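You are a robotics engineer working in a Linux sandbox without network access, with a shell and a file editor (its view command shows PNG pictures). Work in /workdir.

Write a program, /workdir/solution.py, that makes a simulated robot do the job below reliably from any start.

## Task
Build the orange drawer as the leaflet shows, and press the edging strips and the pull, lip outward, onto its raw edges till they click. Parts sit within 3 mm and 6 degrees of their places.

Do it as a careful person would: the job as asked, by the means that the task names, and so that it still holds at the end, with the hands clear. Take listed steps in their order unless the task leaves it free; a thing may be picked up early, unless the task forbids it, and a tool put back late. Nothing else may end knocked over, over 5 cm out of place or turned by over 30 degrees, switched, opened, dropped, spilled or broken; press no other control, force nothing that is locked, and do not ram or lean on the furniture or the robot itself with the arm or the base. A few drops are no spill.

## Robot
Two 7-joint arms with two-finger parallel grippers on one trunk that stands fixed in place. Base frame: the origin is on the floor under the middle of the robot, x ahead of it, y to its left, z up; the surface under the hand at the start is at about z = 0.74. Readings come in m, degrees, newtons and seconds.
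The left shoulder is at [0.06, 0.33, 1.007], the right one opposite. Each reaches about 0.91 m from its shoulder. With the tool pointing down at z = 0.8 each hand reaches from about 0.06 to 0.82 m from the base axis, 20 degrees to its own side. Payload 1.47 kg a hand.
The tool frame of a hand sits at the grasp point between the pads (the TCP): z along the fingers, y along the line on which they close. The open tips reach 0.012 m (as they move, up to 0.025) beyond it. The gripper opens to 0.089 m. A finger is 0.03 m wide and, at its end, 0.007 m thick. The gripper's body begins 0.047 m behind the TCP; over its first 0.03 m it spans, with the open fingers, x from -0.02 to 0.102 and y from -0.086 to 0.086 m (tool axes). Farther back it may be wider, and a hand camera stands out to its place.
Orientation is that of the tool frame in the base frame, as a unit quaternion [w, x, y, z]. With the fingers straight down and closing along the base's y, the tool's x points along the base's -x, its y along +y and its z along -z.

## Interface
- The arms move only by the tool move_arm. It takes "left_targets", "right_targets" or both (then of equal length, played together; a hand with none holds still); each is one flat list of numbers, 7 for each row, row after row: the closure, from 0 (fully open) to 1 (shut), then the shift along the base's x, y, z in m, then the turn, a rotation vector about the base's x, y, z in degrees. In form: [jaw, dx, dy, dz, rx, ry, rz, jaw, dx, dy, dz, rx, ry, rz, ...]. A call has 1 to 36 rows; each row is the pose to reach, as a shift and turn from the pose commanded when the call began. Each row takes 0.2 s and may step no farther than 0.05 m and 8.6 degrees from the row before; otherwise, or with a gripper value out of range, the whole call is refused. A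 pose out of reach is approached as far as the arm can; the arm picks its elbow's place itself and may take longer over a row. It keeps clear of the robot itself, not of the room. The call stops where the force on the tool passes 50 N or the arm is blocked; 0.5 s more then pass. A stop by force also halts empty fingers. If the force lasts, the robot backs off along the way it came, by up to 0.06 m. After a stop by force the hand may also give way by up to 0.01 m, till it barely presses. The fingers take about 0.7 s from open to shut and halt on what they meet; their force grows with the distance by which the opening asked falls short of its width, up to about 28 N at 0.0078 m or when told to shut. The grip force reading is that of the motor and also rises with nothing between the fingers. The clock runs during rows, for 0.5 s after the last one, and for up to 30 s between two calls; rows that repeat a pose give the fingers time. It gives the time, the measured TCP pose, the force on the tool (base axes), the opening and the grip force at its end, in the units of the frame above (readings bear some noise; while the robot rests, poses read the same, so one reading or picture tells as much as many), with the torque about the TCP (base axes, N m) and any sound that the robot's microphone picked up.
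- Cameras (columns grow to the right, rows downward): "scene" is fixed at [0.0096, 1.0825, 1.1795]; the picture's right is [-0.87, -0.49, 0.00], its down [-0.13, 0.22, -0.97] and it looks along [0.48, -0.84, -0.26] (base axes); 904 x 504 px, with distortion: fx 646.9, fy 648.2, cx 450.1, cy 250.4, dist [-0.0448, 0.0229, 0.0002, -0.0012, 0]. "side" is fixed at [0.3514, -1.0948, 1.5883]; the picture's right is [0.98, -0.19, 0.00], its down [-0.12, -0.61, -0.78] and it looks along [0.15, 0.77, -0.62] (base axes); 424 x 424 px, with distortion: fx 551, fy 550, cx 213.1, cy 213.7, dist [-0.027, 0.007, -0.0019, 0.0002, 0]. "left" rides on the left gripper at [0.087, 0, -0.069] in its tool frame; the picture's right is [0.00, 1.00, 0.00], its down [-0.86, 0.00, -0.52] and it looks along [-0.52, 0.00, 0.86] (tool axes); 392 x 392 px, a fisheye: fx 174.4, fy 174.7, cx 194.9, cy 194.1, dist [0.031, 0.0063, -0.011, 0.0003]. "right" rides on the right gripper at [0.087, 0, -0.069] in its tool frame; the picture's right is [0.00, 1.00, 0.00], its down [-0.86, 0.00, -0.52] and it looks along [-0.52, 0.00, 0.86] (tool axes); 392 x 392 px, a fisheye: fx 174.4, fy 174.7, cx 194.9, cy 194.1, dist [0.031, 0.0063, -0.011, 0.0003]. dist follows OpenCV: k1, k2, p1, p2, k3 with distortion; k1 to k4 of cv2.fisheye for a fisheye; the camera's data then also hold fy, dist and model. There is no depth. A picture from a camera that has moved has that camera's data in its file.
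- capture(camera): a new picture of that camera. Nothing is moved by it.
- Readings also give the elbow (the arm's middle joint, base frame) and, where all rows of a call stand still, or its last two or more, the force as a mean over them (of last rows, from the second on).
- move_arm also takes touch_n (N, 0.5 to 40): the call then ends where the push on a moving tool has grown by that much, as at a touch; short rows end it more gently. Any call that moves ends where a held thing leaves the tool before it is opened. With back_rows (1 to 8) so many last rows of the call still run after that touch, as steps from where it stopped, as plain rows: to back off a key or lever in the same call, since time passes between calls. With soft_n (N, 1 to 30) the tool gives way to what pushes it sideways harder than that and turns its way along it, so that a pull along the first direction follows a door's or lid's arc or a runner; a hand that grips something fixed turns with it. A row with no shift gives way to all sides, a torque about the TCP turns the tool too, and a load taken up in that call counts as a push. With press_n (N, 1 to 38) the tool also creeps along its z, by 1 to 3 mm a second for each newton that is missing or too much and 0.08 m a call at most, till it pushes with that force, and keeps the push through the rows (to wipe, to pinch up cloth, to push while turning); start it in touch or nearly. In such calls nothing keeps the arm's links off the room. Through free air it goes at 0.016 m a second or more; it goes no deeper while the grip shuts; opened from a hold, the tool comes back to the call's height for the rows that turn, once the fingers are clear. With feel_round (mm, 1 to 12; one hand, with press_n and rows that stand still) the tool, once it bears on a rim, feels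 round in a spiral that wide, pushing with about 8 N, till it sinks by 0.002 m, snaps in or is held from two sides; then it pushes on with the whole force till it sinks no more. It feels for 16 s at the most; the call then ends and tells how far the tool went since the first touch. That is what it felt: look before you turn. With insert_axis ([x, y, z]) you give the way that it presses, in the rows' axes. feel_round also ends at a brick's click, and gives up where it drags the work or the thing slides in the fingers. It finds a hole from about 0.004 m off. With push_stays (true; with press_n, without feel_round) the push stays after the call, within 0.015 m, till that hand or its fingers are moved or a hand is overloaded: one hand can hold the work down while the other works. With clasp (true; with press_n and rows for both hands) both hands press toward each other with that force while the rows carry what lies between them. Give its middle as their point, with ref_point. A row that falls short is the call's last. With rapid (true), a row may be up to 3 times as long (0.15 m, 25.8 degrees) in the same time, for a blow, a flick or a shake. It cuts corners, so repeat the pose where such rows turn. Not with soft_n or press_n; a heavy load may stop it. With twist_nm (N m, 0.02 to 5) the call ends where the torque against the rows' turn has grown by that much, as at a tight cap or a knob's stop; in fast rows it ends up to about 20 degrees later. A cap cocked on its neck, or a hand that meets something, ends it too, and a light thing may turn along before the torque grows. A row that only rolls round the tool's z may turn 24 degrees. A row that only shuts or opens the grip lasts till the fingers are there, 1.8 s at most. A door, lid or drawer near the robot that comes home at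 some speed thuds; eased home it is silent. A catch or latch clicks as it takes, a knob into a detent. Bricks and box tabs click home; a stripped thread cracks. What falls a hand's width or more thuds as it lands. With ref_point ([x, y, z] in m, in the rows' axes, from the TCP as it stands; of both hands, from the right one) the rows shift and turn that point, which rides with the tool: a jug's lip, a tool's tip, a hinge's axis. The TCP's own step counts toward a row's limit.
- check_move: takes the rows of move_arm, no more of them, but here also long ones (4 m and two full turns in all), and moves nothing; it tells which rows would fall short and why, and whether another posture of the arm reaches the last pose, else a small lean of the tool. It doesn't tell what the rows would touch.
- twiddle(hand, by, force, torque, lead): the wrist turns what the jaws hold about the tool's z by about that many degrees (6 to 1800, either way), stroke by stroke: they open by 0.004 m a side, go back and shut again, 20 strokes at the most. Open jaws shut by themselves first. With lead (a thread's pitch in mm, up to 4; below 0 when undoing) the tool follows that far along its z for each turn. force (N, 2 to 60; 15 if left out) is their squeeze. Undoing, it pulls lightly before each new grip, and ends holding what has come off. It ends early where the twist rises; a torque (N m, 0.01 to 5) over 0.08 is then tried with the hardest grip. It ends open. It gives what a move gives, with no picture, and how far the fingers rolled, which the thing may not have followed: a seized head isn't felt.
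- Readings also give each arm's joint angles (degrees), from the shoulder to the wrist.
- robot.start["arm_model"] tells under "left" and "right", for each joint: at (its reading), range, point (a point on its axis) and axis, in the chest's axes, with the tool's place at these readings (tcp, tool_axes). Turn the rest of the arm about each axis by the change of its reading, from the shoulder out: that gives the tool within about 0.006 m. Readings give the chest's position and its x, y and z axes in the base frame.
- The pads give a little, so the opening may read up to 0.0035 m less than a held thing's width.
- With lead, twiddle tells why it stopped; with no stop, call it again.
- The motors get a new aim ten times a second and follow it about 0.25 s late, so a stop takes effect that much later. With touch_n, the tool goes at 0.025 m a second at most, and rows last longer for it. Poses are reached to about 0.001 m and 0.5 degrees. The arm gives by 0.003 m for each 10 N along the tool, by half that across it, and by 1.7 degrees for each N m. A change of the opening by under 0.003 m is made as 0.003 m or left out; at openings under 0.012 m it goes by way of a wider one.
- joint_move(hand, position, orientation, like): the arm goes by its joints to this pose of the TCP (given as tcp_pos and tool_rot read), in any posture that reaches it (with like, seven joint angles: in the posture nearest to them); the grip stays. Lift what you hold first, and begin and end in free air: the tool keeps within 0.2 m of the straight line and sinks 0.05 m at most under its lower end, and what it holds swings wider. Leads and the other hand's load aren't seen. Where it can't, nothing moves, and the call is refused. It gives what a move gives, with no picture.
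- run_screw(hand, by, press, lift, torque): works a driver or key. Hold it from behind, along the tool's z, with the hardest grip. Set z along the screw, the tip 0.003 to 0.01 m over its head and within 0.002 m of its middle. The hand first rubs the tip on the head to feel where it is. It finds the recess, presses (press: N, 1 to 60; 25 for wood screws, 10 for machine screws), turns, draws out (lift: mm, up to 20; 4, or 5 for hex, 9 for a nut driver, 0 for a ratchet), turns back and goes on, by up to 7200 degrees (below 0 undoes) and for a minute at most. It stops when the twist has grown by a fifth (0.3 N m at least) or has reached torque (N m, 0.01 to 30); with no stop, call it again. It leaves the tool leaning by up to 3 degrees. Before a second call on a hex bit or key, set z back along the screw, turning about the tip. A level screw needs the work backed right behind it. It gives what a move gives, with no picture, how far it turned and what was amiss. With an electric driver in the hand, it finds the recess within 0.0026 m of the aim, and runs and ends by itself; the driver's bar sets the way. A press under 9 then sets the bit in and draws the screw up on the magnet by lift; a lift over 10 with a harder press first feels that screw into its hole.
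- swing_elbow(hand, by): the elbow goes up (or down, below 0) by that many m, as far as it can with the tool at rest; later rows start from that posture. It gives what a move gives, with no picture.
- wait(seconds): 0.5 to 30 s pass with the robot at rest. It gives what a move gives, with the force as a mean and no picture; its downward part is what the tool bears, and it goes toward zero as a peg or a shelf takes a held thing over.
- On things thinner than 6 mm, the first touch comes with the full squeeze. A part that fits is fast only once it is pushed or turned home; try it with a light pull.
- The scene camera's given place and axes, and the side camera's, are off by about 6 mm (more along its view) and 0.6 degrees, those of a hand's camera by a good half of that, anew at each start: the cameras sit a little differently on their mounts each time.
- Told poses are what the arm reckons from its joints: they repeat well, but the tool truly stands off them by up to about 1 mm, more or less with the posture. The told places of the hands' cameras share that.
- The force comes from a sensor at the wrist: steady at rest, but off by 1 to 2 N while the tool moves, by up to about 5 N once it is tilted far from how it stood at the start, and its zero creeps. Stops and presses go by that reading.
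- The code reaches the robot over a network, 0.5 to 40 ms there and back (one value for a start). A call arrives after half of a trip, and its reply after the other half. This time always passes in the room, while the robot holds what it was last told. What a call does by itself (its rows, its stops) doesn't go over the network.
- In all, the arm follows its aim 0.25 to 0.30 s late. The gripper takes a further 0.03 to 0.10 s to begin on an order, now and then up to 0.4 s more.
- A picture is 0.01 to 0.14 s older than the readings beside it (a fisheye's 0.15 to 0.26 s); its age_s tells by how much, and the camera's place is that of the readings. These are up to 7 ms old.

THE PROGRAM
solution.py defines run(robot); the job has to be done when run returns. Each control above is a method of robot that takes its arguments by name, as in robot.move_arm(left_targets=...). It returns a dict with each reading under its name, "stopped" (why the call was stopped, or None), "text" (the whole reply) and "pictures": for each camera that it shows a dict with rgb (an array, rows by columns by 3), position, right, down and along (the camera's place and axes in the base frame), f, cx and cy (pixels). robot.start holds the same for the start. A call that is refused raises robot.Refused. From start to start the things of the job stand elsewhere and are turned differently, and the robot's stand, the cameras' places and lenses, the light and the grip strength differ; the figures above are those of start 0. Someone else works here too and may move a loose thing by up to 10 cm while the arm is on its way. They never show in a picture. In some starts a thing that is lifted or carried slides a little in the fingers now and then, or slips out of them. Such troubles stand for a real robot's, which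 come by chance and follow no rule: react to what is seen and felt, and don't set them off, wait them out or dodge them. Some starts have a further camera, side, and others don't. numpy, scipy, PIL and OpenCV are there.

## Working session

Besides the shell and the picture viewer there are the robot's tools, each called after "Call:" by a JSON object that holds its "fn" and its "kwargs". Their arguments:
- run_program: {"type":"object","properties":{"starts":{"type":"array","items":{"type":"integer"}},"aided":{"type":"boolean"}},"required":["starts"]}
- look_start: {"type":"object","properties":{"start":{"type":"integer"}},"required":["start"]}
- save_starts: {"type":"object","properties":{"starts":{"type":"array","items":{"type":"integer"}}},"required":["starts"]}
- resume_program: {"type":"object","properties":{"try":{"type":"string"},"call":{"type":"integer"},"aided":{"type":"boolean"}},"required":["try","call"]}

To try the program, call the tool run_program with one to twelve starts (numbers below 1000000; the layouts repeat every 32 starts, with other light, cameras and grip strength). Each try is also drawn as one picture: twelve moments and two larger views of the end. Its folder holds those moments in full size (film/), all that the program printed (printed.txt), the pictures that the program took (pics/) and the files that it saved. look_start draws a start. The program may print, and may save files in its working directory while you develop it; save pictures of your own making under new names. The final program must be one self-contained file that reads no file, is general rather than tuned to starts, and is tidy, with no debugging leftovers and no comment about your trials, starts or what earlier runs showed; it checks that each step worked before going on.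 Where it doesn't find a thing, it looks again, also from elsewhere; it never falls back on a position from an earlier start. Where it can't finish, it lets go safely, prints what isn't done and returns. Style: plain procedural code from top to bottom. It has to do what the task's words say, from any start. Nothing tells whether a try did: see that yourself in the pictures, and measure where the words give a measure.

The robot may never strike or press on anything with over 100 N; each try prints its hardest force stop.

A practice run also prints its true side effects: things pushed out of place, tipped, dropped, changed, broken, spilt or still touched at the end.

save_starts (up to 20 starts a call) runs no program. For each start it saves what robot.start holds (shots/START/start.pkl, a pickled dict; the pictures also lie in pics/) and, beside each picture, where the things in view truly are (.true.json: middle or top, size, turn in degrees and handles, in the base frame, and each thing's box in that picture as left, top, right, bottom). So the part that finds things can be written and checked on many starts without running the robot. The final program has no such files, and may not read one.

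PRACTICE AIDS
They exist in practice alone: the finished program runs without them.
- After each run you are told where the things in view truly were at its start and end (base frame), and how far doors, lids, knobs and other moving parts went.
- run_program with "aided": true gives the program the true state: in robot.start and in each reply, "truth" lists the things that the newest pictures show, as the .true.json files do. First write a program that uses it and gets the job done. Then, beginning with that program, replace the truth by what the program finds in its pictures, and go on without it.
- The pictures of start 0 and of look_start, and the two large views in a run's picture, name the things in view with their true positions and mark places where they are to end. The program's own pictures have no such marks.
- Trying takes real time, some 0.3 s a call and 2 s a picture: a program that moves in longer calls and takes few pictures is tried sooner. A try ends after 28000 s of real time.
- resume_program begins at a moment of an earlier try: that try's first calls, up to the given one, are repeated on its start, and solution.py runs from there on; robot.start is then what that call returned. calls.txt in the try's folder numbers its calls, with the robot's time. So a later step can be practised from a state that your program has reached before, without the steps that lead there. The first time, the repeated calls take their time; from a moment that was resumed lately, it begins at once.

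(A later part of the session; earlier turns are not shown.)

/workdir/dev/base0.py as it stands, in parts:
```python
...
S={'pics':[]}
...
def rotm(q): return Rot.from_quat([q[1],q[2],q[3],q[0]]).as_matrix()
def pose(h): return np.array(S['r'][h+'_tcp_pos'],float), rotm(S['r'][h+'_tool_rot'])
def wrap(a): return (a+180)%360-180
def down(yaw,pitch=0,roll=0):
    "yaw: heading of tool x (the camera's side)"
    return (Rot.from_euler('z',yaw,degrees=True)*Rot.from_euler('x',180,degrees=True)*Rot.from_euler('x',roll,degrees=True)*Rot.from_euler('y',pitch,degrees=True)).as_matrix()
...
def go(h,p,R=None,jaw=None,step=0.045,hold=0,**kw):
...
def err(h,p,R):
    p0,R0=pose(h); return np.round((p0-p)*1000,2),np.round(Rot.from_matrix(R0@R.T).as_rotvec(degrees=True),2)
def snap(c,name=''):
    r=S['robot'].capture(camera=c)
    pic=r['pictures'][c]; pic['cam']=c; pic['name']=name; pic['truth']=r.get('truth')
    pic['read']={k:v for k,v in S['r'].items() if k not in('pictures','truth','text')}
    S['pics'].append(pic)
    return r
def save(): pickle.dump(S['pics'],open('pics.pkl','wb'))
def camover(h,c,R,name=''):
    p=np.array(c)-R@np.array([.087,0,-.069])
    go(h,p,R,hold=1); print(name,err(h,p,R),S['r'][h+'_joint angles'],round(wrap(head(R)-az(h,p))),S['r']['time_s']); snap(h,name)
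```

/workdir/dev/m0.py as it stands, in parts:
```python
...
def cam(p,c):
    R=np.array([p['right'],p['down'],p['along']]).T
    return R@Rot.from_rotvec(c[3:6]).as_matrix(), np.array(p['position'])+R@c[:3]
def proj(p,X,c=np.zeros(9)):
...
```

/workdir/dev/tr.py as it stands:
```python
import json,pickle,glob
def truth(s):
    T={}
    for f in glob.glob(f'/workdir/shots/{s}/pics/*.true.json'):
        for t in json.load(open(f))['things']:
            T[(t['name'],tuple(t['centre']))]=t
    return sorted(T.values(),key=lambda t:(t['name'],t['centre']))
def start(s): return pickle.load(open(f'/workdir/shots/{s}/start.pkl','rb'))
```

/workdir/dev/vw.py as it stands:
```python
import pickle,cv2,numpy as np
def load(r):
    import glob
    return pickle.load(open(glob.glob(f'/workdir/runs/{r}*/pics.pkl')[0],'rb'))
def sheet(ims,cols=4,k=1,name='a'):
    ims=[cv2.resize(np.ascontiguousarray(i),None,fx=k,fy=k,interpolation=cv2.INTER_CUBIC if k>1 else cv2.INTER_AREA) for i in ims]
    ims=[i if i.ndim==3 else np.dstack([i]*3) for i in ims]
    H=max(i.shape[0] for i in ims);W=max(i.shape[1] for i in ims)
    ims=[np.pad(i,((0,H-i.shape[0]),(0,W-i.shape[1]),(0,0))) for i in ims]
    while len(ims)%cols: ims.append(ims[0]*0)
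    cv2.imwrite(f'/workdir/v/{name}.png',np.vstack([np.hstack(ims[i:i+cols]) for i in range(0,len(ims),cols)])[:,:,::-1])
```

View /workdir/v/a.png

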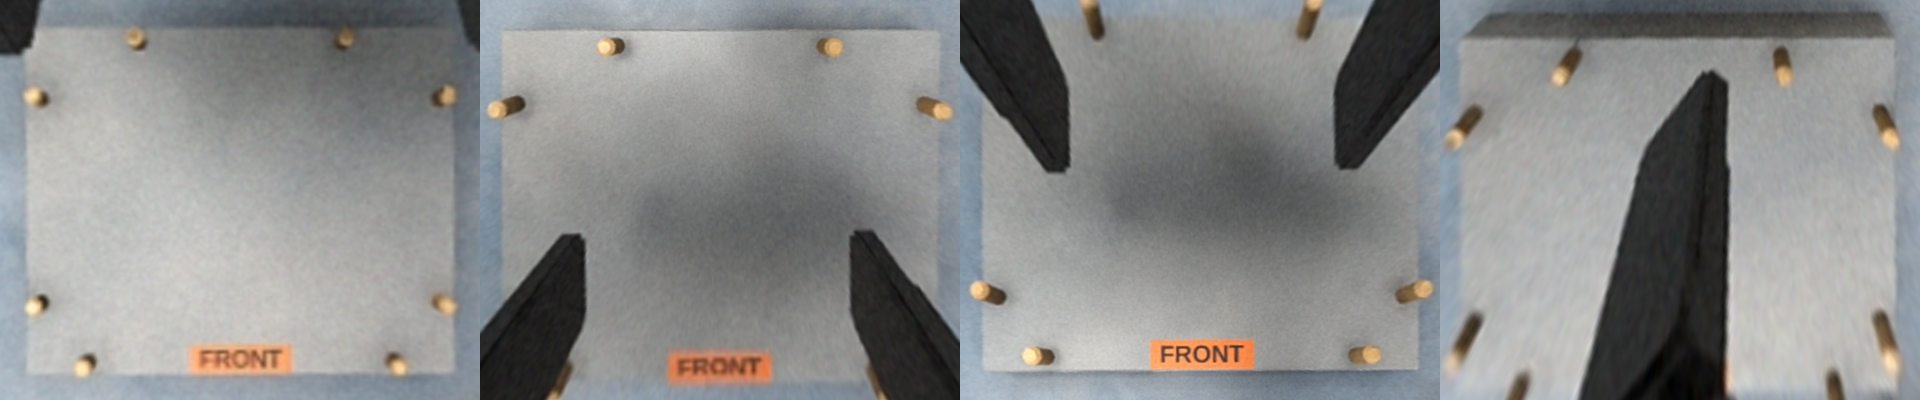

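```bash
mkdir -p /workdir/src; cd /workdir/src; cat > a_geom.py <<'E'
import cv2
import numpy as np
from scipy.optimize import least_squares
from scipy.spatial.transform import Rotation

# ---------------------------------------------------------------- frames

def frame(shift=(0, 0, 0), turn=(0, 0, 0)):
    """A 4x4 pose from a position and a rotation vector in degrees."""
    pose = np.eye(4)
    pose[:3, :3] = Rotation.from_rotvec(np.array(turn, float), degrees=True).as_matrix()
    pose[:3, 3] = shift
    return pose


def flat(x, y, z, yaw):
    return frame((x, y, z), (0, 0, yaw))


def inv(pose):
    return np.linalg.inv(pose)


def apply(pose, points):
    return np.asarray(points) @ pose[:3, :3].T + pose[:3, 3]


def turn_of(pose):
    return Rotation.from_matrix(pose[:3, :3]).as_rotvec(degrees=True)


def unit(vectors):
    return vectors / (np.linalg.norm(vectors, axis=-1, keepdims=True) + 1e-12)


def wrap(degrees):
    return (degrees + 180) % 360 - 180


# ---------------------------------------------------------------- the kit
# A part's frame lies in the middle of its top: x along it, y across, z up.

def box(length, width, top, foot, x=0.0, y=0.0):
    """Two corners of a box, from measures in mm."""
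    return np.array([[x - length / 2, y - width / 2, foot], [x + length / 2, y + width / 2, top]]) / 1000


GROOVE = box(300, 4, 0, -7)
SOLIDS = {
    'bottom': [box(212, 172, 0, -15)],
    'back': [box(212, 16, 0, -50)],
    'side': [box(139, 16, 0, -50)],
    'front': [box(236, 18, 0, -58)],
    'long divider': [box(187, 6, 0, -38)],
    'short divider': [box(139, 6, 0, -38)],
    'long strip': [box(212, 16, 0, -10), box(200, 3, -10, -15)],
    'short strip': [box(139, 16, 0, -10), box(127, 3, -10, -15)],
    'pull': [box(236, 18, 0, -10), box(224, 3, -10, -15), box(100, 13, 0, -4, y=-15.5)],
}
CUTS = {
    'bottom': [box(50, 14, 0, -0.2, y=-78)],
    'back': [GROOVE],
    'side': [GROOVE] + [box(7, 4, 0, -50, x, -6) for x in (-24, 24)],
    'front': [GROOVE],
    'long divider': [box(7, 6, 0, -19, x) for x in (-46, 0, 46)],
    'short divider': [box(7, 6, -19, -38, x) for x in (-24, 24)],
}
DOWELS = np.array([[-50, 78, 0], [50, 78, 0], [-75, -79, 0], [75, -79, 0],
                   [-98, -50, 0], [-98, 50, 0], [98, -50, 0], [98, 50, 0]]) / 1000
DOWEL_RINGS = np.array([[4, 0], [4, 10.5], [2.8, 12]]) / 1000


def inside(boxes, points):
    found = np.zeros(points.shape[:-1], bool)
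    for low, high in boxes:
        found |= np.all((points > low) & (points < high), axis=-1)
    return found


def find_edges(kind):
    """The outer edges of a part in short pieces: their middles and half lengths."""
    solids, cuts = SOLIDS[kind], CUTS.get(kind, [])
    levels = [np.unique(np.round(np.array(solids + cuts)[:, :, a], 6)) for a in range(3)]
    middles, halves = [], []
    for a in range(3):
        along, first, second = np.roll(np.eye(3), -a, axis=0)
        around = 5e-5 * np.array([first + second, first - second, second - first, -first - second])
        between = (levels[a][1:] + levels[a][:-1]) / 2
        for b in levels[(a + 1) % 3]:
            for c in levels[(a + 2) % 3]:
                base = b * first + c * second
                probes = base + between[:, None, None] * along + around
                sharp = (inside(solids, probes) & ~inside(cuts, probes)).sum(1) == 1
                steps = np.diff(np.r_[0, sharp, 0])
                for start, end in zip(levels[a][steps > 0] + 0.001, levels[a][steps < 0] - 0.001):
                    count = int(np.ceil((end - start - 0.0005) / 0.012))
                    for i in range(count):
                        middles.append(base + (start + (i + 0.5) * (end - start) / count) * along)
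                        halves.append((end - start) / count / 2 * along)
    return np.array(middles), np.array(halves)


EDGES = {kind: find_edges(kind) for kind in SOLIDS}
E
cat > ../dev/vis0.py <<'E'
import sys; sys.path.insert(0,'/workdir/src')
from a_geom import *
from vw import *
np.set_printoptions(precision=3,suppress=True,linewidth=200)
MOUNT={'left':np.eye(4),'right':np.eye(4)}
def prep(p):
    T=np.eye(4);T[:3,:3]=Rotation.from_matrix(np.array([p['right'],p['down'],p['along']]).T).as_matrix();T[:3,3]=p['position'];p['told']=T
    im=p['rgb'].astype(np.float32)
    p['img']=im@np.array([[.33,.34,.33],[1.,0,-1.],[-.5,1,-.5]],np.float32).T
    r=p['read'];h=p['cam'];q=r[h+'_tool_rot'];T=np.eye(4);T[:3,:3]=Rotation.from_quat([*q[1:],q[0]]).as_matrix();T[:3,3]=r[h+'_tcp_pos'];p['tool']=T
    w=r[h+'_grip_width']*500
    p['hand']=[box(34,24,25-w*.25,-70,y=s*(w+11)) for s in(-1,1)]+[box(60,180,-30,-200)]
    return p
def eye(p): return p['told']@MOUNT[p['cam']]
def project(p,X,E=None,K=(0,0,0)):
    q=apply(inv(eye(p) if E is None else E),X)
    r=np.hypot(q[...,0],q[...,1])+1e-12; th=np.minimum(np.arctan2(r,q[...,2]),1.3); k=p['dist']; t2=th*th
    d=th*(1+t2*(k[0]+t2*(k[1]+t2*(k[2]+t2*k[3]))))/r
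    return np.stack([(p['f']+K[0])*d*q[...,0]+p['cx']+K[1],(p['fy']+K[0])*d*q[...,1]+p['cy']+K[2]],-1)
def hidden(o,X,blockers):
    hid=np.zeros(len(X),bool)
    X=X+unit(o-X)*0.0004
    for T,boxes in blockers:
        Ti=inv(T);a=apply(Ti,o);d=apply(Ti,X)-a+1e-12
        for lo,hi in boxes:
            t1=(lo-a)/d;t2=(hi-a)/d
            n=np.minimum(t1,t2).max(1);f=np.maximum(t1,t2).min(1)
            hid|=(n<f)&(n<1)&(f>0)
    return hid
def edges_seen(p,kind,T,others=()):
    m,h=EDGES[kind]; o=eye(p)[:3,3]; ol=apply(inv(T),o); ids=np.arange(len(m))
    if kind=='bottom':
        ray=unit(DOWELS+[0,0,.006]-ol)[:,None];a=unit(np.cross(ray,[0,0,1.]));b=np.cross(ray,a)
        an=np.radians([0,0,50,90,130,180,180,230,270,310])[None,:,None];n=a*np.cos(an)+b*np.sin(an)
        c=unit(n*[1,1,0])[:,:,None]*DOWEL_RINGS[:,:1]+DOWEL_RINGS[:,1:]*[0,0,1]
        c=np.take_along_axis(c,(c*n[:,:,None]).sum(-1).argmax(-1)[...,None,None],2)[:,:,0]
        c[:,[0,1,5,6],2]=[.003,.008,.003,.008]
        m=np.r_[m,(DOWELS[:,None]+c).reshape(-1,3)];h=np.r_[h,np.cross(n,ray).reshape(-1,3)*.0007];ids=np.arange(len(m))
    X=apply(T,m);u=project(p,X);t=project(p,apply(T,m+h))-project(p,apply(T,m-h))
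    ok=~hidden(o,X,[(T,SOLIDS[kind]),(p['tool'],p['hand']),*others])&(np.hypot(u[:,0]-p['cx'],u[:,1]-p['cy'])<186)&(np.linalg.norm(t,axis=1)>.6)
    m,h,u,t,ids=m[ok],h[ok],u[ok],t[ok],ids[ok]
    L=np.linalg.norm(t,axis=1);t=unit(t);n=t@[[0,1],[-1,0]]
    d=u[:,None]-u[None];dist=np.linalg.norm(m-ol,axis=1)
    crowd=(abs((d*n[None]).sum(-1))<2)&(abs((d*t[None]).sum(-1))<L[None]*.5)&(abs(t@t.T)>.95)&(dist[:,None]>dist[None]+.003)
    ok=~crowd.any(1)
    return m[ok],h[ok],u[ok],n[ok],ids[ok]
def scan(p,kind,T,reach,others=()):
    m,h,u,n,ids=edges_seen(p,kind,T,others)
    s=np.arange(-reach-1,reach+1.01,.5)
    pts=project(p,apply(T,m[:,None]+np.linspace(-.86,.86,7)[:,None]*h[:,None]))
    g=(pts[:,:,None]+s[:,None]*n[:,None,None]).astype(np.float32)
    pr=cv2.remap(p['img'],g.reshape(len(m),-1,2),None,cv2.INTER_CUBIC).reshape(len(m),7,len(s),3).mean(1)
    G=np.linalg.norm(pr[:,2:]-pr[:,:-2],axis=-1)
    a,b,c=G[:,:-2],G[:,1:-1],G[:,2:]
    pk=(b>=a)&(b>c)
    off=s[2:-2]+np.where(pk,.25*(a-c)/np.minimum(a-2*b+c,-1e-6),0)
    st=b/(pr[:,2:-2,0]+30);st=st**2/(st**2+.05**2)
    return dict(p=p,m=m,h=h,u=u,n=n,off=off,st=st*pk,ids=ids)
def pick(s,u,sig):
    d=((u-s['u'])*s['n']).sum(1)
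    w=s['st']*np.exp(-.5*((s['off']-d[:,None])/sig)**2);k=w.argmax(1);i=np.arange(len(k))
    return s['off'][i,k]-d,w[i,k]
def solve(fun,x,prior,scans,sigs,x0=None):
    x0=x.copy() if x0 is None else x0
    for sig in sigs:
        U=fun(x);rw=[pick(s,u,sig) for s,u in zip(scans,U)]
        r=np.concatenate([a for a,b in rw]);w=np.concatenate([b for a,b in rw])/.3**2
        N=np.concatenate([s['n'] for s in scans]);U0=np.concatenate(U)
        J=np.array([((np.concatenate(fun(x+e*.01))-U0)*N).sum(1)/.01 for e in np.eye(len(x))]).T
        H=J.T@(J*w[:,None])+np.diag(1/prior**2)
        x=x+np.linalg.solve(H,J.T@(w*r)-(x-x0)/prior**2)
    return x,rw,H
def D(x): return frame(x[:3]/1000,x[3:6])
def fit(pics,kind,T,prior=(5,5,5,3,3,3),others=(),rs=(6,3,2)):
    x=np.zeros(6)
    for reach in rs:
        sc=[scan(p,kind,T@D(x),reach,others) for p in pics]
        x,rw,H=solve(lambda x:[project(s['p'],apply(T@D(x),s['m'])) for s in sc],x,np.array(prior,float),sc,[reach/2]*2+[reach/3]*2,np.zeros(6))
    return T@D(x),x,sc,rw,H
def draw(s,T,rw=None,k=3):
    im=cv2.resize(s['p']['rgb'],None,fx=k,fy=k,interpolation=cv2.INTER_CUBIC)
    a=project(s['p'],apply(T,s['m']-s['h']*.3));b=project(s['p'],apply(T,s['m']+s['h']*.3))
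    for i in range(len(a)):
        cv2.line(im,tuple(np.int32(((a[i]+.5)*k-.5)*16)),tuple(np.int32(((b[i]+.5)*k-.5)*16)),(0,255,0) if rw is None or rw[1][i]>.4 else (255,0,0),1,cv2.LINE_AA,4)
    return im
E
cd ../dev; cat > m2.py <<'E'
from vis0 import *
P=[prep(p) for p in load('004')]
MOUNT['left']=frame([.0042,.0027,.0068],np.degrees([-.0017,.0032,.0036]))
T=flat(.3834,.096,.755,-52.9)
idx=(0,1,2,3,4,5,6,7,9,10)
for it in range(3):
    sc=[]
    for i in idx:
        Ti,x,s,rw,H=fit([P[i]],'bottom',T); r,w=rw[0]
        if it==2: print(i,P[i]['age_s'],x,np.sqrt(np.diag(np.linalg.inv(H))),len(r),round(w.mean(),2),round(np.sqrt((w*r*r).sum()/w.sum()),3))
        s=s[0]; s['tgt']=project(s['p'],apply(Ti,s['m']))+r[:,None]*s['n'];s['w']=w;s['T']=Ti;s['rw']=rw[0];sc.append(s)
    M=MOUNT['left']
    f=lambda x:np.concatenate([((project(s['p'],apply(T@D(x[6:]),s['m']),s['p']['told']@M@D(x))-s['tgt'])*s['n']).sum(1)*s['w']**.5 for s in sc])
    r=least_squares(f,np.zeros(12));MOUNT['left']=M@D(r.x);T=T@D(r.x[6:])
    print(MOUNT['left'][:3,3]*1000,turn_of(MOUNT['left']),T[:3,3]*1000,turn_of(T),r.fun.std())
# intrinsics with free poses
f=lambda x:np.concatenate([((project(s['p'],apply(s['T']@D(x[3+6*i:]),s['m']),None,x[:3])-s['tgt'])*s['n']).sum(1)*s['w']**.5 for i,s in enumerate(sc)])
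r=least_squares(f,np.zeros(3+6*len(sc)));print(r.x[:3],r.fun.std(),f(r.x*0).std())
sheet([draw(sc[i],sc[i]['T'],sc[i]['rw'])[200:850,100:1050] for i in(0,4,6,9)],2)
E
python3 m2.py
```

```text
[4.738 4.158 3.577] [0.1   0.066 0.181] [383.237  95.974 758.78 ] [  0.413  -0.041 -52.938] 0.45535321031572856
[4.783 4.174 3.562] [0.106 0.056 0.175] [383.237  95.969 758.809] [  0.414  -0.038 -52.934] 0.4564853981133178
0 0.227 [-0.173  0.202 -1.358 -0.671 -0.299  0.162] [0.092 0.076 0.131 0.155 0.131 0.035] 151 0.77 0.334
1 0.247 [-0.601  0.3   -1.709 -0.625 -0.247  0.036] [0.09  0.073 0.13  0.147 0.131 0.034] 154 0.76 0.331
2 0.225 [-0.16  -0.083 -0.837 -0.108 -0.153 -0.035] [0.088 0.075 0.131 0.152 0.13  0.034] 149 0.78 0.321
3 0.244 [-0.854  0.758 -0.316 -0.599 -0.088 -0.057] [0.088 0.074 0.13  0.15  0.128 0.034] 152 0.77 0.325
4 0.222 [ 0.366  0.241 -0.307  0.078 -0.044 -0.109] [0.097 0.041 0.176 0.175 0.085 0.033] 76 0.66 0.414
5 0.243 [ 0.381 -0.213 -0.478 -0.353 -0.141  0.025] [0.037 0.088 0.249 0.113 0.184 0.038] 71 0.76 0.324
6 0.221 [-0.093  0.24  -0.475 -0.633 -0.117  0.188] [0.105 0.035 0.173 0.163 0.087 0.029] 86 0.76 0.327
7 0.221 [-0.81  -0.532 -0.456  0.036 -0.023  0.017] [0.326 0.431 1.127 0.494 0.378 0.213] 65 0.86 0.235
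9 0.239 [ 0.277 -0.845 -0.434 -0.269 -0.198  0.032] [0.087 0.155 0.269 0.17  0.12  0.089] 89 0.8 0.309
10 0.239 [-0.522 -0.771  0.303 -0.198 -0.105 -0.14 ] [0.062 0.075 0.104 0.061 0.083 0.049] 131 0.75 0.301
[4.771 4.203 3.54 ] [0.111 0.059 0.174] [383.24   95.968 758.835] [  0.412  -0.036 -52.936] 0.4572993252400383
[-0.33  -0.423 -0.085] 0.26177265104804937 0.2630885225266651
```

View /workdir/v/a.png

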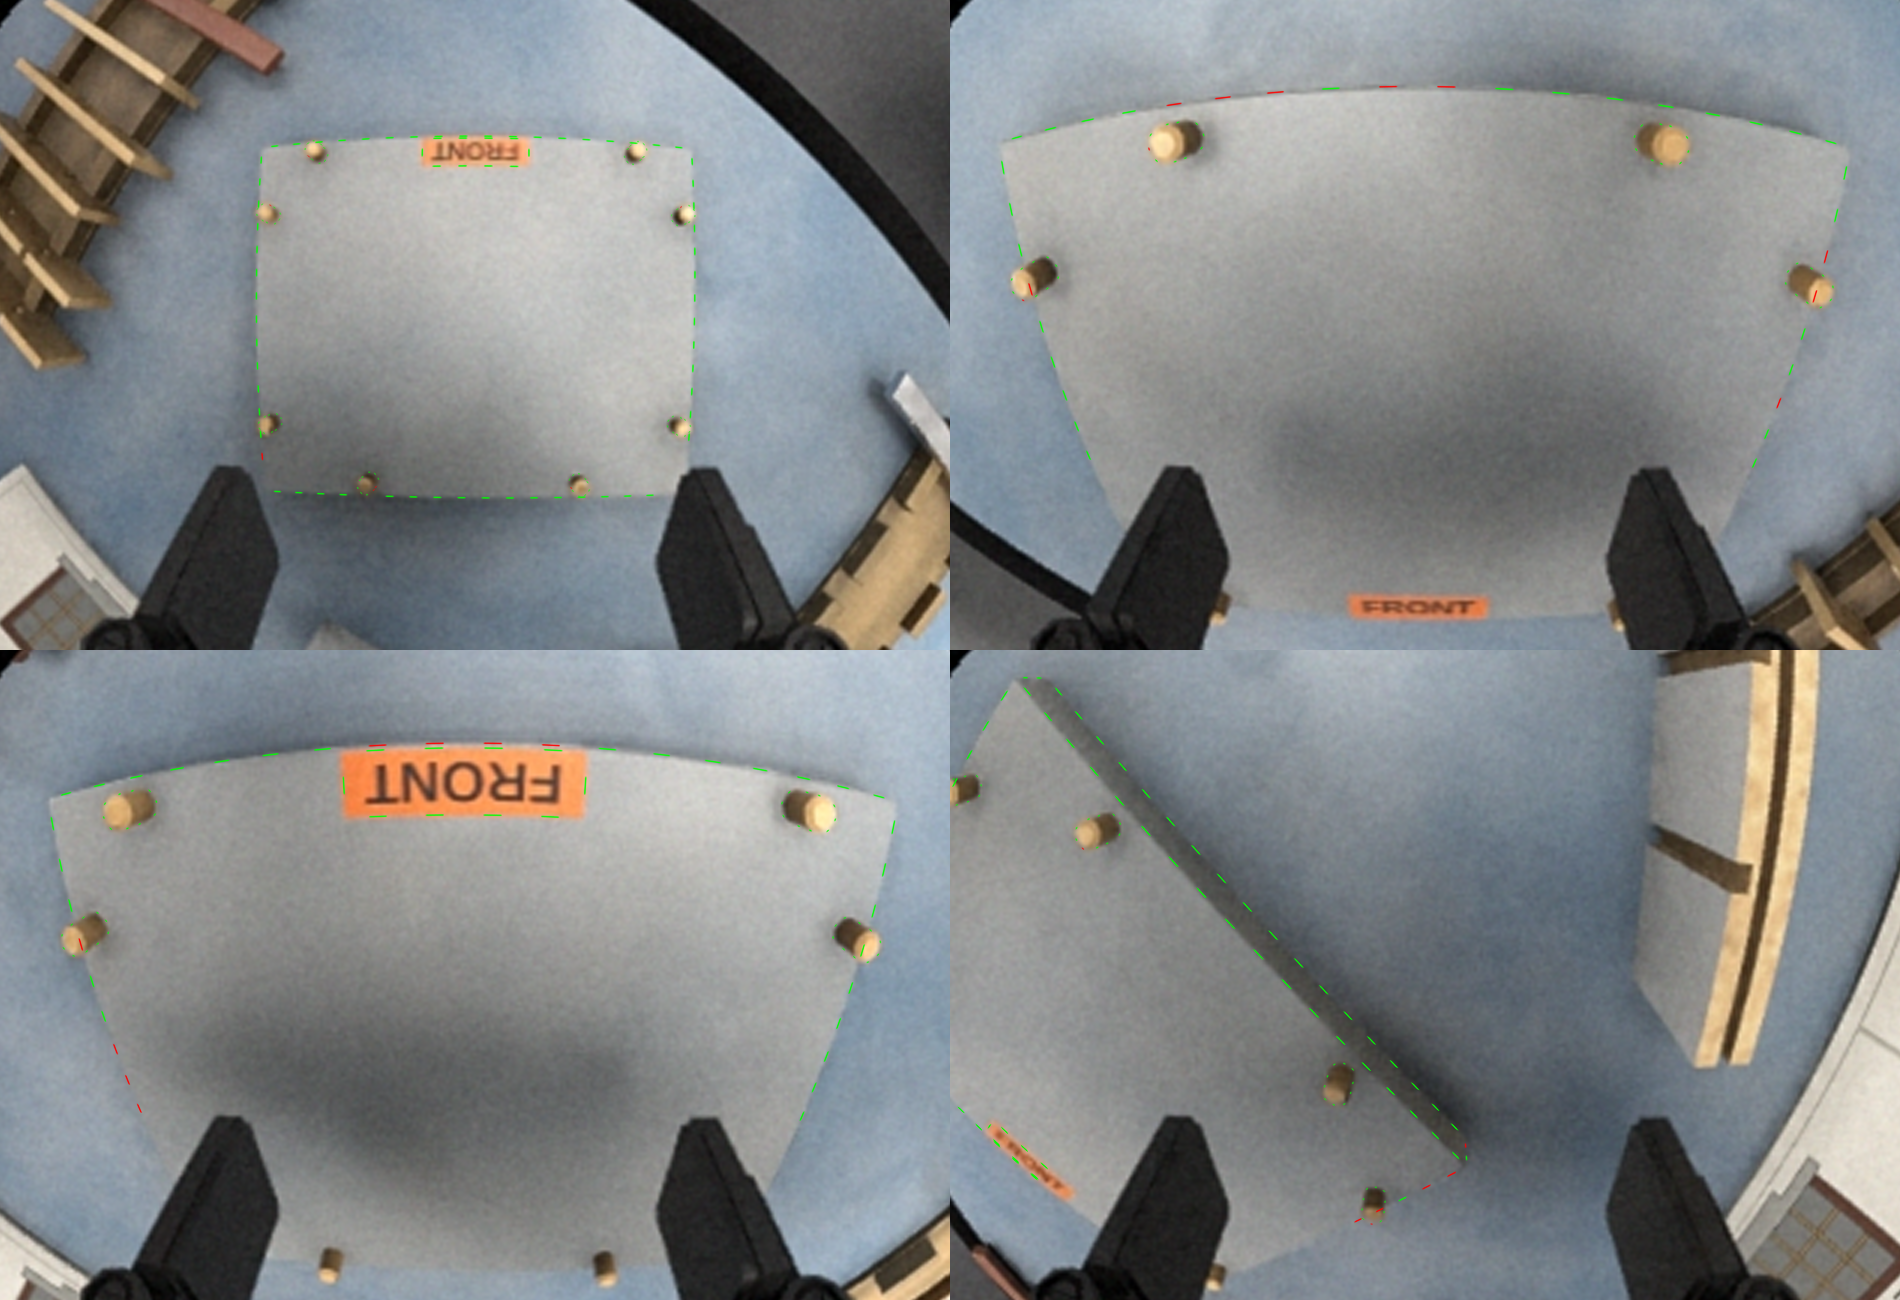

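```bash
cd /workdir/dev; cat >> vis0.py <<'E'
NAME={'drawer bottom':'bottom','edge pull strip':'pull','long divider':'long divider','short divider':'short divider','long drawer back':'back','long edging strip':'long strip','short edging strip':'short strip','orange drawer front':'front','slotted drawer side':'side'}
def from_truth(tr):
    out=[]
    for t in tr:
        k=NAME.get(t['name'])
        if not k: continue
        b=np.array(SOLIDS[k]);c=(b[:,0].min(0)+b[:,1].max(0))/2
        T=flat(*t['centre'],t['yaw'])@frame(-c)
        if k=='bottom': T[2,3]=.74-b[0,0,2]
        out.append([k,T])
    return out
def bundle(P,O,iters=((7,3),(4,1.5),(3,1),(2.5,.7),(2.5,.6)),near=.3,oprior=[2,2,.3,.05,.05,1]):
    dims={};dv=np.zeros(200);V=[np.zeros(6) for p in P];told=[p['told'].copy() for p in P];OX=[np.zeros(6) for o in O]
    def basis(k,s):
        B=[]
        for i,(m,h,j) in enumerate(zip(s['m'],s['h'],s['ids'])):
            if j>=len(EDGES[k][0]):
                n=(j-len(EDGES[k][0]))//10;c=m-DOWELS[n];g=min(n//2,2)
                B+=[(i,('peg',g,a),np.eye(3)[a]*np.sign(DOWELS[n][a])) for a in(0,1)]
                B+=[(i,('peg','r',round(np.hypot(*c[:2])*1000,1)),unit(c*[1,1,0])),(i,('peg','z',round(c[2]*1000,1)),np.eye(3)[2])]
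                continue
            for a in range(3):
                if abs(h[a])>1e-9 or abs(m[a])<1e-9: continue
                v=m[a]*1000; sym=a==0 or (a==1 and (k not in('side','pull','bottom','front') or abs(abs(m[a])-SOLIDS[k][0][1,1])<1e-7))
                B.append((i,(k,'xyz'[a],round(abs(v) if sym else v,2)),np.eye(3)[a]*(np.sign(v) if sym else 1)))
        return [(i,dims.setdefault(key,len(dims)),e) for i,key,e in B]
    nV,nO=len(P),len(O);n=12+6*nV+6*nO+200
    for reach,sig in iters:
        H=np.zeros((n,n));g=np.zeros(n);tot=[0,0]
        for i,p in enumerate(P):
            p['told']=told[i]@D(V[i]);E=eye(p)
            for j,(k,T0) in enumerate(O):
                T=T0@D(OX[j])
                if np.linalg.norm(T[:3,3]-E[:3,3])>near: continue
                try: s=scan(p,k,T,reach+2,[(b,SOLIDS[a]) for a,b in O if b is not T0])
                except Exception: continue
                B=basis(k,s);m=s['m'].copy()
                for a,b,e in B: m[a]+=dv[b]*e/1000
                u=project(p,apply(T,m));r,w=pick(s,u,sig);J=np.zeros((len(r),n))
                d=lambda u2:((u2-u)*s['n']).sum(1)/.01
                c=6*(p['cam']=='right')
                for a,e in enumerate(np.eye(6)*.01):
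                    J[:,c+a]=J[:,12+6*i+a]=d(project(p,apply(T,m),E@D(e)));J[:,12+6*nV+6*j+a]=d(project(p,apply(T@D(e),m)))
                for a,b,e in B: J[a,n-200+b]+=J[a,12+6*nV+6*j:][:3]@e
                H+=J.T@(J*w[:,None])/.09;g+=J.T@(w*r)/.09;tot[0]+=(w*r*r).sum();tot[1]+=w.sum()
        pr=np.r_[[5,5,5,.5,.5,.5]*2,[.5,.5,.5,.1,.1,.1]*nV,oprior*nO,[1.5]*200];x0=np.r_[np.zeros(12),np.ravel(V),np.ravel(OX),dv]
        H+=np.diag(1/pr**2);x=np.linalg.solve(H,g-x0/pr**2)
        MOUNT['left']=MOUNT['left']@D(x[:6]);MOUNT['right']=MOUNT['right']@D(x[6:12]);x+=x0
        V=x[12:12+6*nV].reshape(-1,6);OX=x[12+6*nV:-200].reshape(-1,6)
        if sig<2: dv=x[-200:]
        print(np.sqrt(tot[0]/tot[1]),tot[1])
    sd=np.sqrt(np.diag(np.linalg.inv(H)))[-200:]
    last=None
    for key in sorted(dims,key=str):
        if sd[dims[key]]>.5: continue
        if key[0]!=last: print('\n',key[0],end=': ');last=key[0]
        print(f'{key[1]} {key[2]}{dv[dims[key]]:+.2f}({sd[dims[key]]:.2f})',end='; ')
    print()
    for h in MOUNT: print(MOUNT[h][:3,3]*1000,turn_of(MOUNT[h]))
    for i,p in enumerate(P): p['told']=told[i]@D(V[i])
    return [[k,T@D(x)] for (k,T),x in zip(O,OX)],V,OX
def ortho(p,T,a,b,res):
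    A,B=np.meshgrid(np.arange(a[0],a[1],res),np.arange(b[1],b[0],-res))
    return cv2.remap(p['rgb'],project(p,apply(T,np.dstack([A,B,A*0]))).astype(np.float32),None,cv2.INTER_CUBIC)
E
cat > m3.py <<'E'
from vis0 import *
P=[prep(p) for p in load('004')]
MOUNT['left']=frame([.0047,.004,.0068],[.1,.06,.17])
import tr
O=from_truth(tr.truth(18));O[0][1]=O[0][1]@flat(0,0,0,-.9)
Q=[p for p in P if p['cam']=='right']
x=np.zeros(6)
for reach in (14,10,6):
    sc=[]
    for p in Q[:3]:
        for k,T in O:
            if 'strip' in k or k=='bottom':
                try: s=scan(p,k,T,reach);s['X']=apply(T,s['m']);sc.append(s)
                except Exception: pass
    x,_,_=solve(lambda x:[project(s['p'],s['X'],s['p']['told']@D(x)) for s in sc],x,np.array([3,3,3,.3,.3,.3]),sc,[reach/2]*4,np.zeros(6));MOUNT['right']=D(x);print(x)
O,V,OX=bundle(P,O)
print(V.std(0));print(OX[:,[0,1,2,5]].T)
pickle.dump((P,O,MOUNT),open('b4.pkl','wb'))
E
python3 m3.py
```

```text
[ 3.515  2.45   4.243  0.168 -0.075  0.152]
[ 4.334  2.094  5.347  0.04  -0.179  0.278]
[ 3.404  2.65   4.918  0.204 -0.055  0.317]
1.4507192318077287 4317.831338462389
0.6865592544916466 4336.100176898477
0.39206872263516923 4494.484718812555
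0.2866990004494873 4483.465790077584
0.2464581259452317 4540.835326884101

 back: x 106.0+0.19(0.16); y 2.0-0.20(0.02); y 8.0+0.04(0.02); z -50.0+0.11(0.14); z -7.0+1.16(0.43); 
 bottom: x 106.0-0.51(0.08); x 25.0+0.01(0.10); y -71.0+0.20(0.09); y -85.0-0.25(0.10); y 86.0-0.50(0.07); z -15.0-0.50(0.09); 
 front: x 118.0+0.35(0.25); y -2.0+0.09(0.04); y 2.0-0.20(0.04); y 9.0-0.02(0.02); z -58.0+0.17(0.16); z -7.0+0.11(0.26); 
 long divider: x 3.5-0.22(0.04); x 42.5-0.08(0.07); x 49.5-0.28(0.07); x 93.5-0.43(0.11); y 3.0-0.08(0.02); z -19.0-0.50(0.14); z -38.0+0.50(0.10); 
 long strip: x 106.0-0.74(0.15); y 8.0-0.58(0.02); z -10.0+0.65(0.12); 
 peg: r 4.0-0.16(0.03); z 0.0+0.51(0.08); z 10.5-0.67(0.09); z 12.0-0.92(0.47); 0 0-0.04(0.05); 0 1-0.05(0.07); 1 0-0.04(0.08); 1 1-0.09(0.07); 2 0-0.14(0.08); 2 1-0.01(0.05); 
 pull: x 118.0-0.51(0.22); x 50.0-0.38(0.14); y -22.0-0.52(0.08); y 9.0-0.19(0.04); z -10.0+2.53(0.13); 
 short divider: x 20.5-0.42(0.05); x 27.5-0.87(0.06); x 69.5-0.56(0.08); y 3.0-0.08(0.01); z -19.0+0.55(0.11); z -38.0+0.41(0.10); 
 short strip: x 69.5-0.58(0.09); y 8.0-0.63(0.03); z -10.0+1.70(0.08); 
 side: x 20.5-0.58(0.20); x 27.5-0.82(0.21); x 69.5-0.02(0.09); y -2.0+0.17(0.03); y -4.0+2.12(0.07); y 2.0-0.17(0.03); y 8.0+0.01(0.02); z -50.0+0.64(0.14); 
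[4.19  2.319 6.168] [-0.094  0.236 -0.103]
[1.673 1.272 4.282] [-0.072  0.097  0.123]
[0.502 0.699 0.431 0.093 0.082 0.096]
[[ 0.16   0.425 -0.14  -0.219  0.712  0.103  0.773 -0.05  -0.264 -0.146  0.677 -0.111 -0.887 -1.16 ]
 [-0.791  0.035 -0.962 -1.174 -0.072 -0.11   0.057 -0.467 -0.159 -0.782 -0.643 -0.031 -0.381  0.353]
 [ 0.78  -0.32  -0.097  0.005  0.176  0.274  0.198  0.046 -0.154 -0.04  -0.548  0.169 -0.218  0.439]
 [ 0.349 -0.134  0.093  0.14  -0.073  0.078 -0.139  0.018  0.079  0.108 -0.251 -0.123 -0.594 -0.153]]
```

```bash
cd /workdir; cat dev/base0.py > solution.py; cat >> solution.py <<'E'
def J(w): return 1-w/0.089
def show(h,o,name,yh):
    s=1 if h=='left' else -1
    c=np.array([.45,s*.05,.98])
    go(h,c,down(0),hold=2); snap(h,name+' held')
    # the other hand looks from the side, its camera under its fingers
    def look(cam,tgt,nm):
        a=np.array(tgt)-cam; a/=np.linalg.norm(a)
        yaw=np.degrees(np.arctan2(-a[1],-a[0])); el=np.degrees(np.arccos(-a[2]))
        camover(o,cam,down(yaw,-(el-35)),nm)
    go(h,c,down(0,0,-s*65),hold=2); print(err(h,c,down(0,0,-s*65)))
    for dx in (0,-.06):
        look(c+[dx,-s*.14,.09],c+[dx,-s*.03,-.01],name)
    look(c+[0,-s*.20,.02],c+[0,-s*.03,-.01],name)
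    go(o,[.45,-s*.25,1.0],down(-s*90))
    go(h,c,down(0))
def run(robot):
    S['robot']=robot; S['r']=robot.start
    go('right',[0.45,-0.25,1.0],down(-90))
    go('left',[0.45,0.25,1.0],down(90))
    for j in (0.2,0.4,.5,.6,.7,.8,.9,1):
        r=go('left',[0.45,0.25,1.0],down(90),jaw=j,hold=3); print(j,r['left_grip_width'],r['left_gripper_force']); snap('left','jaw')
    for j in (1,.8,.65,.3,0):
        go('left',[0.384,0.097,.80],down(0),jaw=j,hold=3)
        r=go('left',[0.384,0.097,.76],step=.002,touch_n=3); print(j,r['left_grip_width'],r['left_tcp_pos'],r['left_force'])
    go('left',[0.384,0.097,.90],down(0))
    for h,o,name,p,yaw,w in (('left','right','side',[.571,.202,.79],93,.04),('left','right','front',[.48,.415,.804],90,.04),('left','right','pull',[.259,.415,.786],90,.05),('right','left','strip',[.304,-.165,.785],90,.032),('right','left','sdiv',[.46,-.165,.79],90,.025)):
        p=np.array(p)
        go(h,p+[0,0,.12],down(yaw),jaw=J(w))
        go(h,p,down(yaw),step=.02)
        r=go(h,p,down(yaw),jaw=1,hold=5); print(name,r[h+'_grip_width'],r[h+'_gripper_force'],r[h+'_force'])
        r=go(h,p+[0,0,.12],down(yaw),step=.02,hold=3);print(r[h+'_force'])
        show(h,o,name,yaw)
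        go(h,p+[0,0,.12],down(yaw));go(h,p+[0,0,.03],down(yaw));go(h,p,down(yaw),step=.005,touch_n=6)
        go(h,p,down(yaw),jaw=J(w),hold=3);go(h,p+[0,0,.15],down(yaw))
        s=1 if h=='left' else -1
        go(h,[.45,s*.25,1.0],down(s*90))
    save()
E
```

```text
(no output)
```

Call:
{"fn": "run_program", "kwargs": {"starts": [18], "aided": true}}

```text
start 18: the program ran to its end; ended at 234 s after 140 calls; force stops 0; side effects: none; picture: runs/005_start18/film.png
truly, at the start (base frame, m): drawer bottom middle [0.384, 0.097, 0.753], turned -52.0 degrees; orange drawer front middle [0.48, 0.415, 0.775], turned -90.0 degrees; long drawer back middle [0.425, 0.415, 0.771], turned -90.0 degrees; slotted drawer side middle [0.571, 0.202, 0.765], turned 93.0 degrees; slotted drawer side middle [0.552, 0.454, 0.765], turned 71.0 degrees; long divider middle [0.499, -0.165, 0.765], turned -90.0 degrees; long divider middle [0.538, -0.165, 0.765], turned -90.0 degrees; short divider middle [0.382, -0.165, 0.765], turned -90.0 degrees; short divider middle [0.421, -0.151, 0.765], turned -90.0 degrees; short divider middle [0.46, -0.165, 0.765], turned -90.0 degrees; short edging strip middle [0.207, -0.127, 0.747], turned -83.0 degrees; short edging strip middle [0.304, -0.165, 0.761], turned -90.0 degrees; long edging strip middle [0.343, -0.165, 0.761], turned -90.0 degrees; edge pull strip middle [0.259, 0.415, 0.761], turned -90.0 degrees; leaflet middle [0.754, 0.112, 0.873], turned -96.0 degrees
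truly, at the end (base frame, m): drawer bottom middle [0.384, 0.097, 0.753], turned -52.0 degrees; orange drawer front middle [0.48, 0.414, 0.775], turned -90.0 degrees; long drawer back middle [0.425, 0.415, 0.771], turned -90.0 degrees; slotted drawer side middle [0.571, 0.202, 0.765], turned 93.0 degrees; slotted drawer side middle [0.552, 0.454, 0.765], turned 71.0 degrees; long divider middle [0.499, -0.165, 0.765], turned -90.0 degrees; long divider middle [0.538, -0.165, 0.765], turned -90.0 degrees; short divider middle [0.382, -0.165, 0.765], turned -90.0 degrees; short divider middle [0.421, -0.151, 0.765], turned -90.0 degrees; short divider middle [0.46, -0.166, 0.765], turned -90.0 degrees; short edging strip middle [0.207, -0.127, 0.747], turned -83.0 degrees; short edging strip middle [0.304, -0.165, 0.761], turned -90.0 degrees; long edging strip middle [0.343, -0.165, 0.761], turned -90.0 degrees; edge pull strip middle [0.258, 0.415, 0.761], turned -90.0 degrees; leaflet middle [0.754, 0.112, 0.873], turned -96.0 degrees
5, 0.9]), array([ 0.07, -0.03, -0.25]))
front (array([-0.2 ,  0.14, -0.36]), array([0.02, 0.21, 0.35])) [37.6, 1.5, -0.6, 108.6, 11.7, 62.7, 121.9] -131 102.2
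front (array([ 0.1 , -0.56,  0.04]), array([ 0.27,  0.03, -0.24])) [39.5, -7.7, 2.1, 119.0, 11.4, 60.4, 126.9] -136 103.4
front (array([ 0.2 ,  0.79, -0.41]), array([-0.17, -0.13, -0.32])) [41.8, -9.9, -18.7, 130.4, 50.9, 51.3, 82.6] -127 104.9
stopped stopped in row 7 (left hand): the force on the tool changed by as much as was asked; the commanded pose now lies on the row's line, as far along as the tool got
pull 0.0312 26.2 [0.0, 0.3, 0.2]
[0.1, -0.3, -0.8]
(array([-0.5,  0.8,  0.8]), array([-0.09, -0.19,  0.12]))
pull (array([0.  , 0.44, 0.04]), array([-0.22, -0.18,  0.14])) [36.3, 1.5, 1.0, 108.6, 11.1, 62.6, 122.5] -131 134.8
pull (array([-0.1 , -0.16, -0.06]), array([ 0.11,  0.17, -0.06])) [38.0, -7.4, 3.5, 118.6, 11.7, 60.8, 126.6] -136 135.9
pull (array([ 0.6 , -0.41,  0.69]), array([ 0.09,  0.06, -0.15])) [35.2, -9.6, -12.8, 130.1, 52.2, 52.5, 81.7] -127 137.5
stopped stopped in row 7 (left hand): the force on the tool changed by as much as was asked; the commanded pose now lies on the row's line, as far along as the tool got
strip 0.0161 25.8 [0.0, -0.2, 0.3]
[0.1, -0.2, 0.1]
(array([ 0. , -0.5, -0.2]), array([-0.  ,  0.38, -0.17]))
strip (array([ 0.3 , -0.54,  0.34]), array([-0.19,  0.11,  0.23])) [53.5, 1.6, -16.8, 108.5, 12.1, 62.7, 122.1] 131 173.3
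strip (array([-1.2 ,  0.16, -0.16]), array([ 0.14, -0.24,  0.03])) [55.5, -7.9, -12.8, 119.0, 8.4, 60.2, 129.2] 136 174.4
strip (array([ 0.8 ,  0.71, -0.71]), array([ 0.02, -0.17, -0.19])) [60.2, -11.6, -36.1, 130.7, 47.2, 49.0, 84.3] 127 176.0
stopped stopped in row 7 (right hand): the force on the tool changed by as much as was asked; the commanded pose now lies on the row's line, as far along as the tool got
sdiv 0.0059 25.7 [-0.1, -0.1, 0.2]
[0.1, -0.1, -0.2]
(array([ 0.8, -0.6, -0.4]), array([-0.  ,  0.16, -0.04]))
sdiv (array([-0.6 , -0.44,  0.04]), array([-0.02,  0.08, -0.01])) [51.1, 1.6, -14.2, 108.5, 11.9, 62.8, 122.1] 131 213.6
sdiv (array([ 0.6 ,  0.16, -0.46]), array([-0.02,  0.08, -0.01])) [53.0, -7.4, -10.7, 118.6, 9.2, 60.4, 128.3] 136 214.8
sdiv (array([0.5 , 0.21, 0.09]), array([-0.16, -0.31,  0.3 ])) [56.8, -11.6, -32.7, 131.1, 48.2, 48.8, 84.1] 127 216.4
stopped stopped in row 6 (right hand): the force on the tool changed by as much as was asked; the commanded pose now lies on the row's line, as far along as the tool got
```

```bash
cd /workdir; head -32 runs/005_start18/printed.txt | grep -v stopped| cut -c1-160; cd dev; python3 -c "
from vw import *
P=load('005')
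sheet([P[i]['rgb'] for i in (8,12,16,20,24,7)],3,1.4,'b')
sheet([P[i]['rgb'][80:270,20:372] for i in (9,11,13,14,17,19,21,23,25,22)],2,2.4)
"
```

```text
0.2 0.0708 0.1
0.4 0.0528 0.1
0.5 0.0449 0.1
0.6 0.0361 0.1
0.7 0.0268 0.1
0.8 0.018 0.0
0.9 0.0079 0.1
1 0.0 20.9
1 0.0 [0.3834, 0.0965, 0.7809] [-0.2, 0.2, 0.5]
0.8 0.018 [0.3846, 0.0972, 0.7815] [0.0, -0.2, 1.0]
0.65 0.0308 [0.3841, 0.0971, 0.7812] [-0.5, -0.1, 0.4]
0.3 0.062 [0.3839, 0.0967, 0.7771] [0.0, 0.2, 0.8]
0 0.0889 [0.3845, 0.0962, 0.7687] [-0.2, 0.0, 0.7]
side 0.0161 26.4 [-0.6, 0.0, 2.7]
[0.0, 0.0, -0.5]
(array([ 0.3,  0.3, -0.1]), array([-0.19, -0.05, -0.51]))
side (array([0.  , 0.34, 0.34]), array([0.03, 0.07, 0.09])) [40.4, 1.6, -3.4, 108.4, 11.5, 62.8, 122.3] -131 69.6
side (array([ 0.4 , -0.36, -0.66]), array([-0.05, -0.01,  0.08])) [42.3, -7.4, -0.5, 118.7, 10.7, 60.7, 127.1] -136 70.8
side (array([ 0.3 , -0.01,  0.59]), array([-0.02, -0.26, -0.02])) [39.7, -9.8, -16.9, 130.3, 51.4, 51.8, 81.9] -127 72.4
front 0.018 26.1 [0.0, -0.3, 0.2]
[0.0, 0.0, -1.6]
(array([0.4, 0.5, 0.9]), array([ 0.07, -0.03, -0.25]))
front (array([-0.2 ,  0.14, -0.36]), array([0.02, 0.21, 0.35])) [37.6, 1.5, -0.6, 108.6, 11.7, 62.7, 121.9] -131 102.2
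front (array([ 0.1 , -0.56,  0.04]), array([ 0.27,  0.03, -0.24])) [39.5, -7.7, 2.1, 119.0, 11.4, 60.4, 126.9] -136 103.4
front (array([ 0.2 ,  0.79, -0.41]), array([-0.17, -0.13, -0.32])) [41.8, -9.9, -18.7, 130.4, 50.9, 51.3, 82.6] -127 104.9
pull 0.0312 26.2 [0.0, 0.3, 0.2]
```

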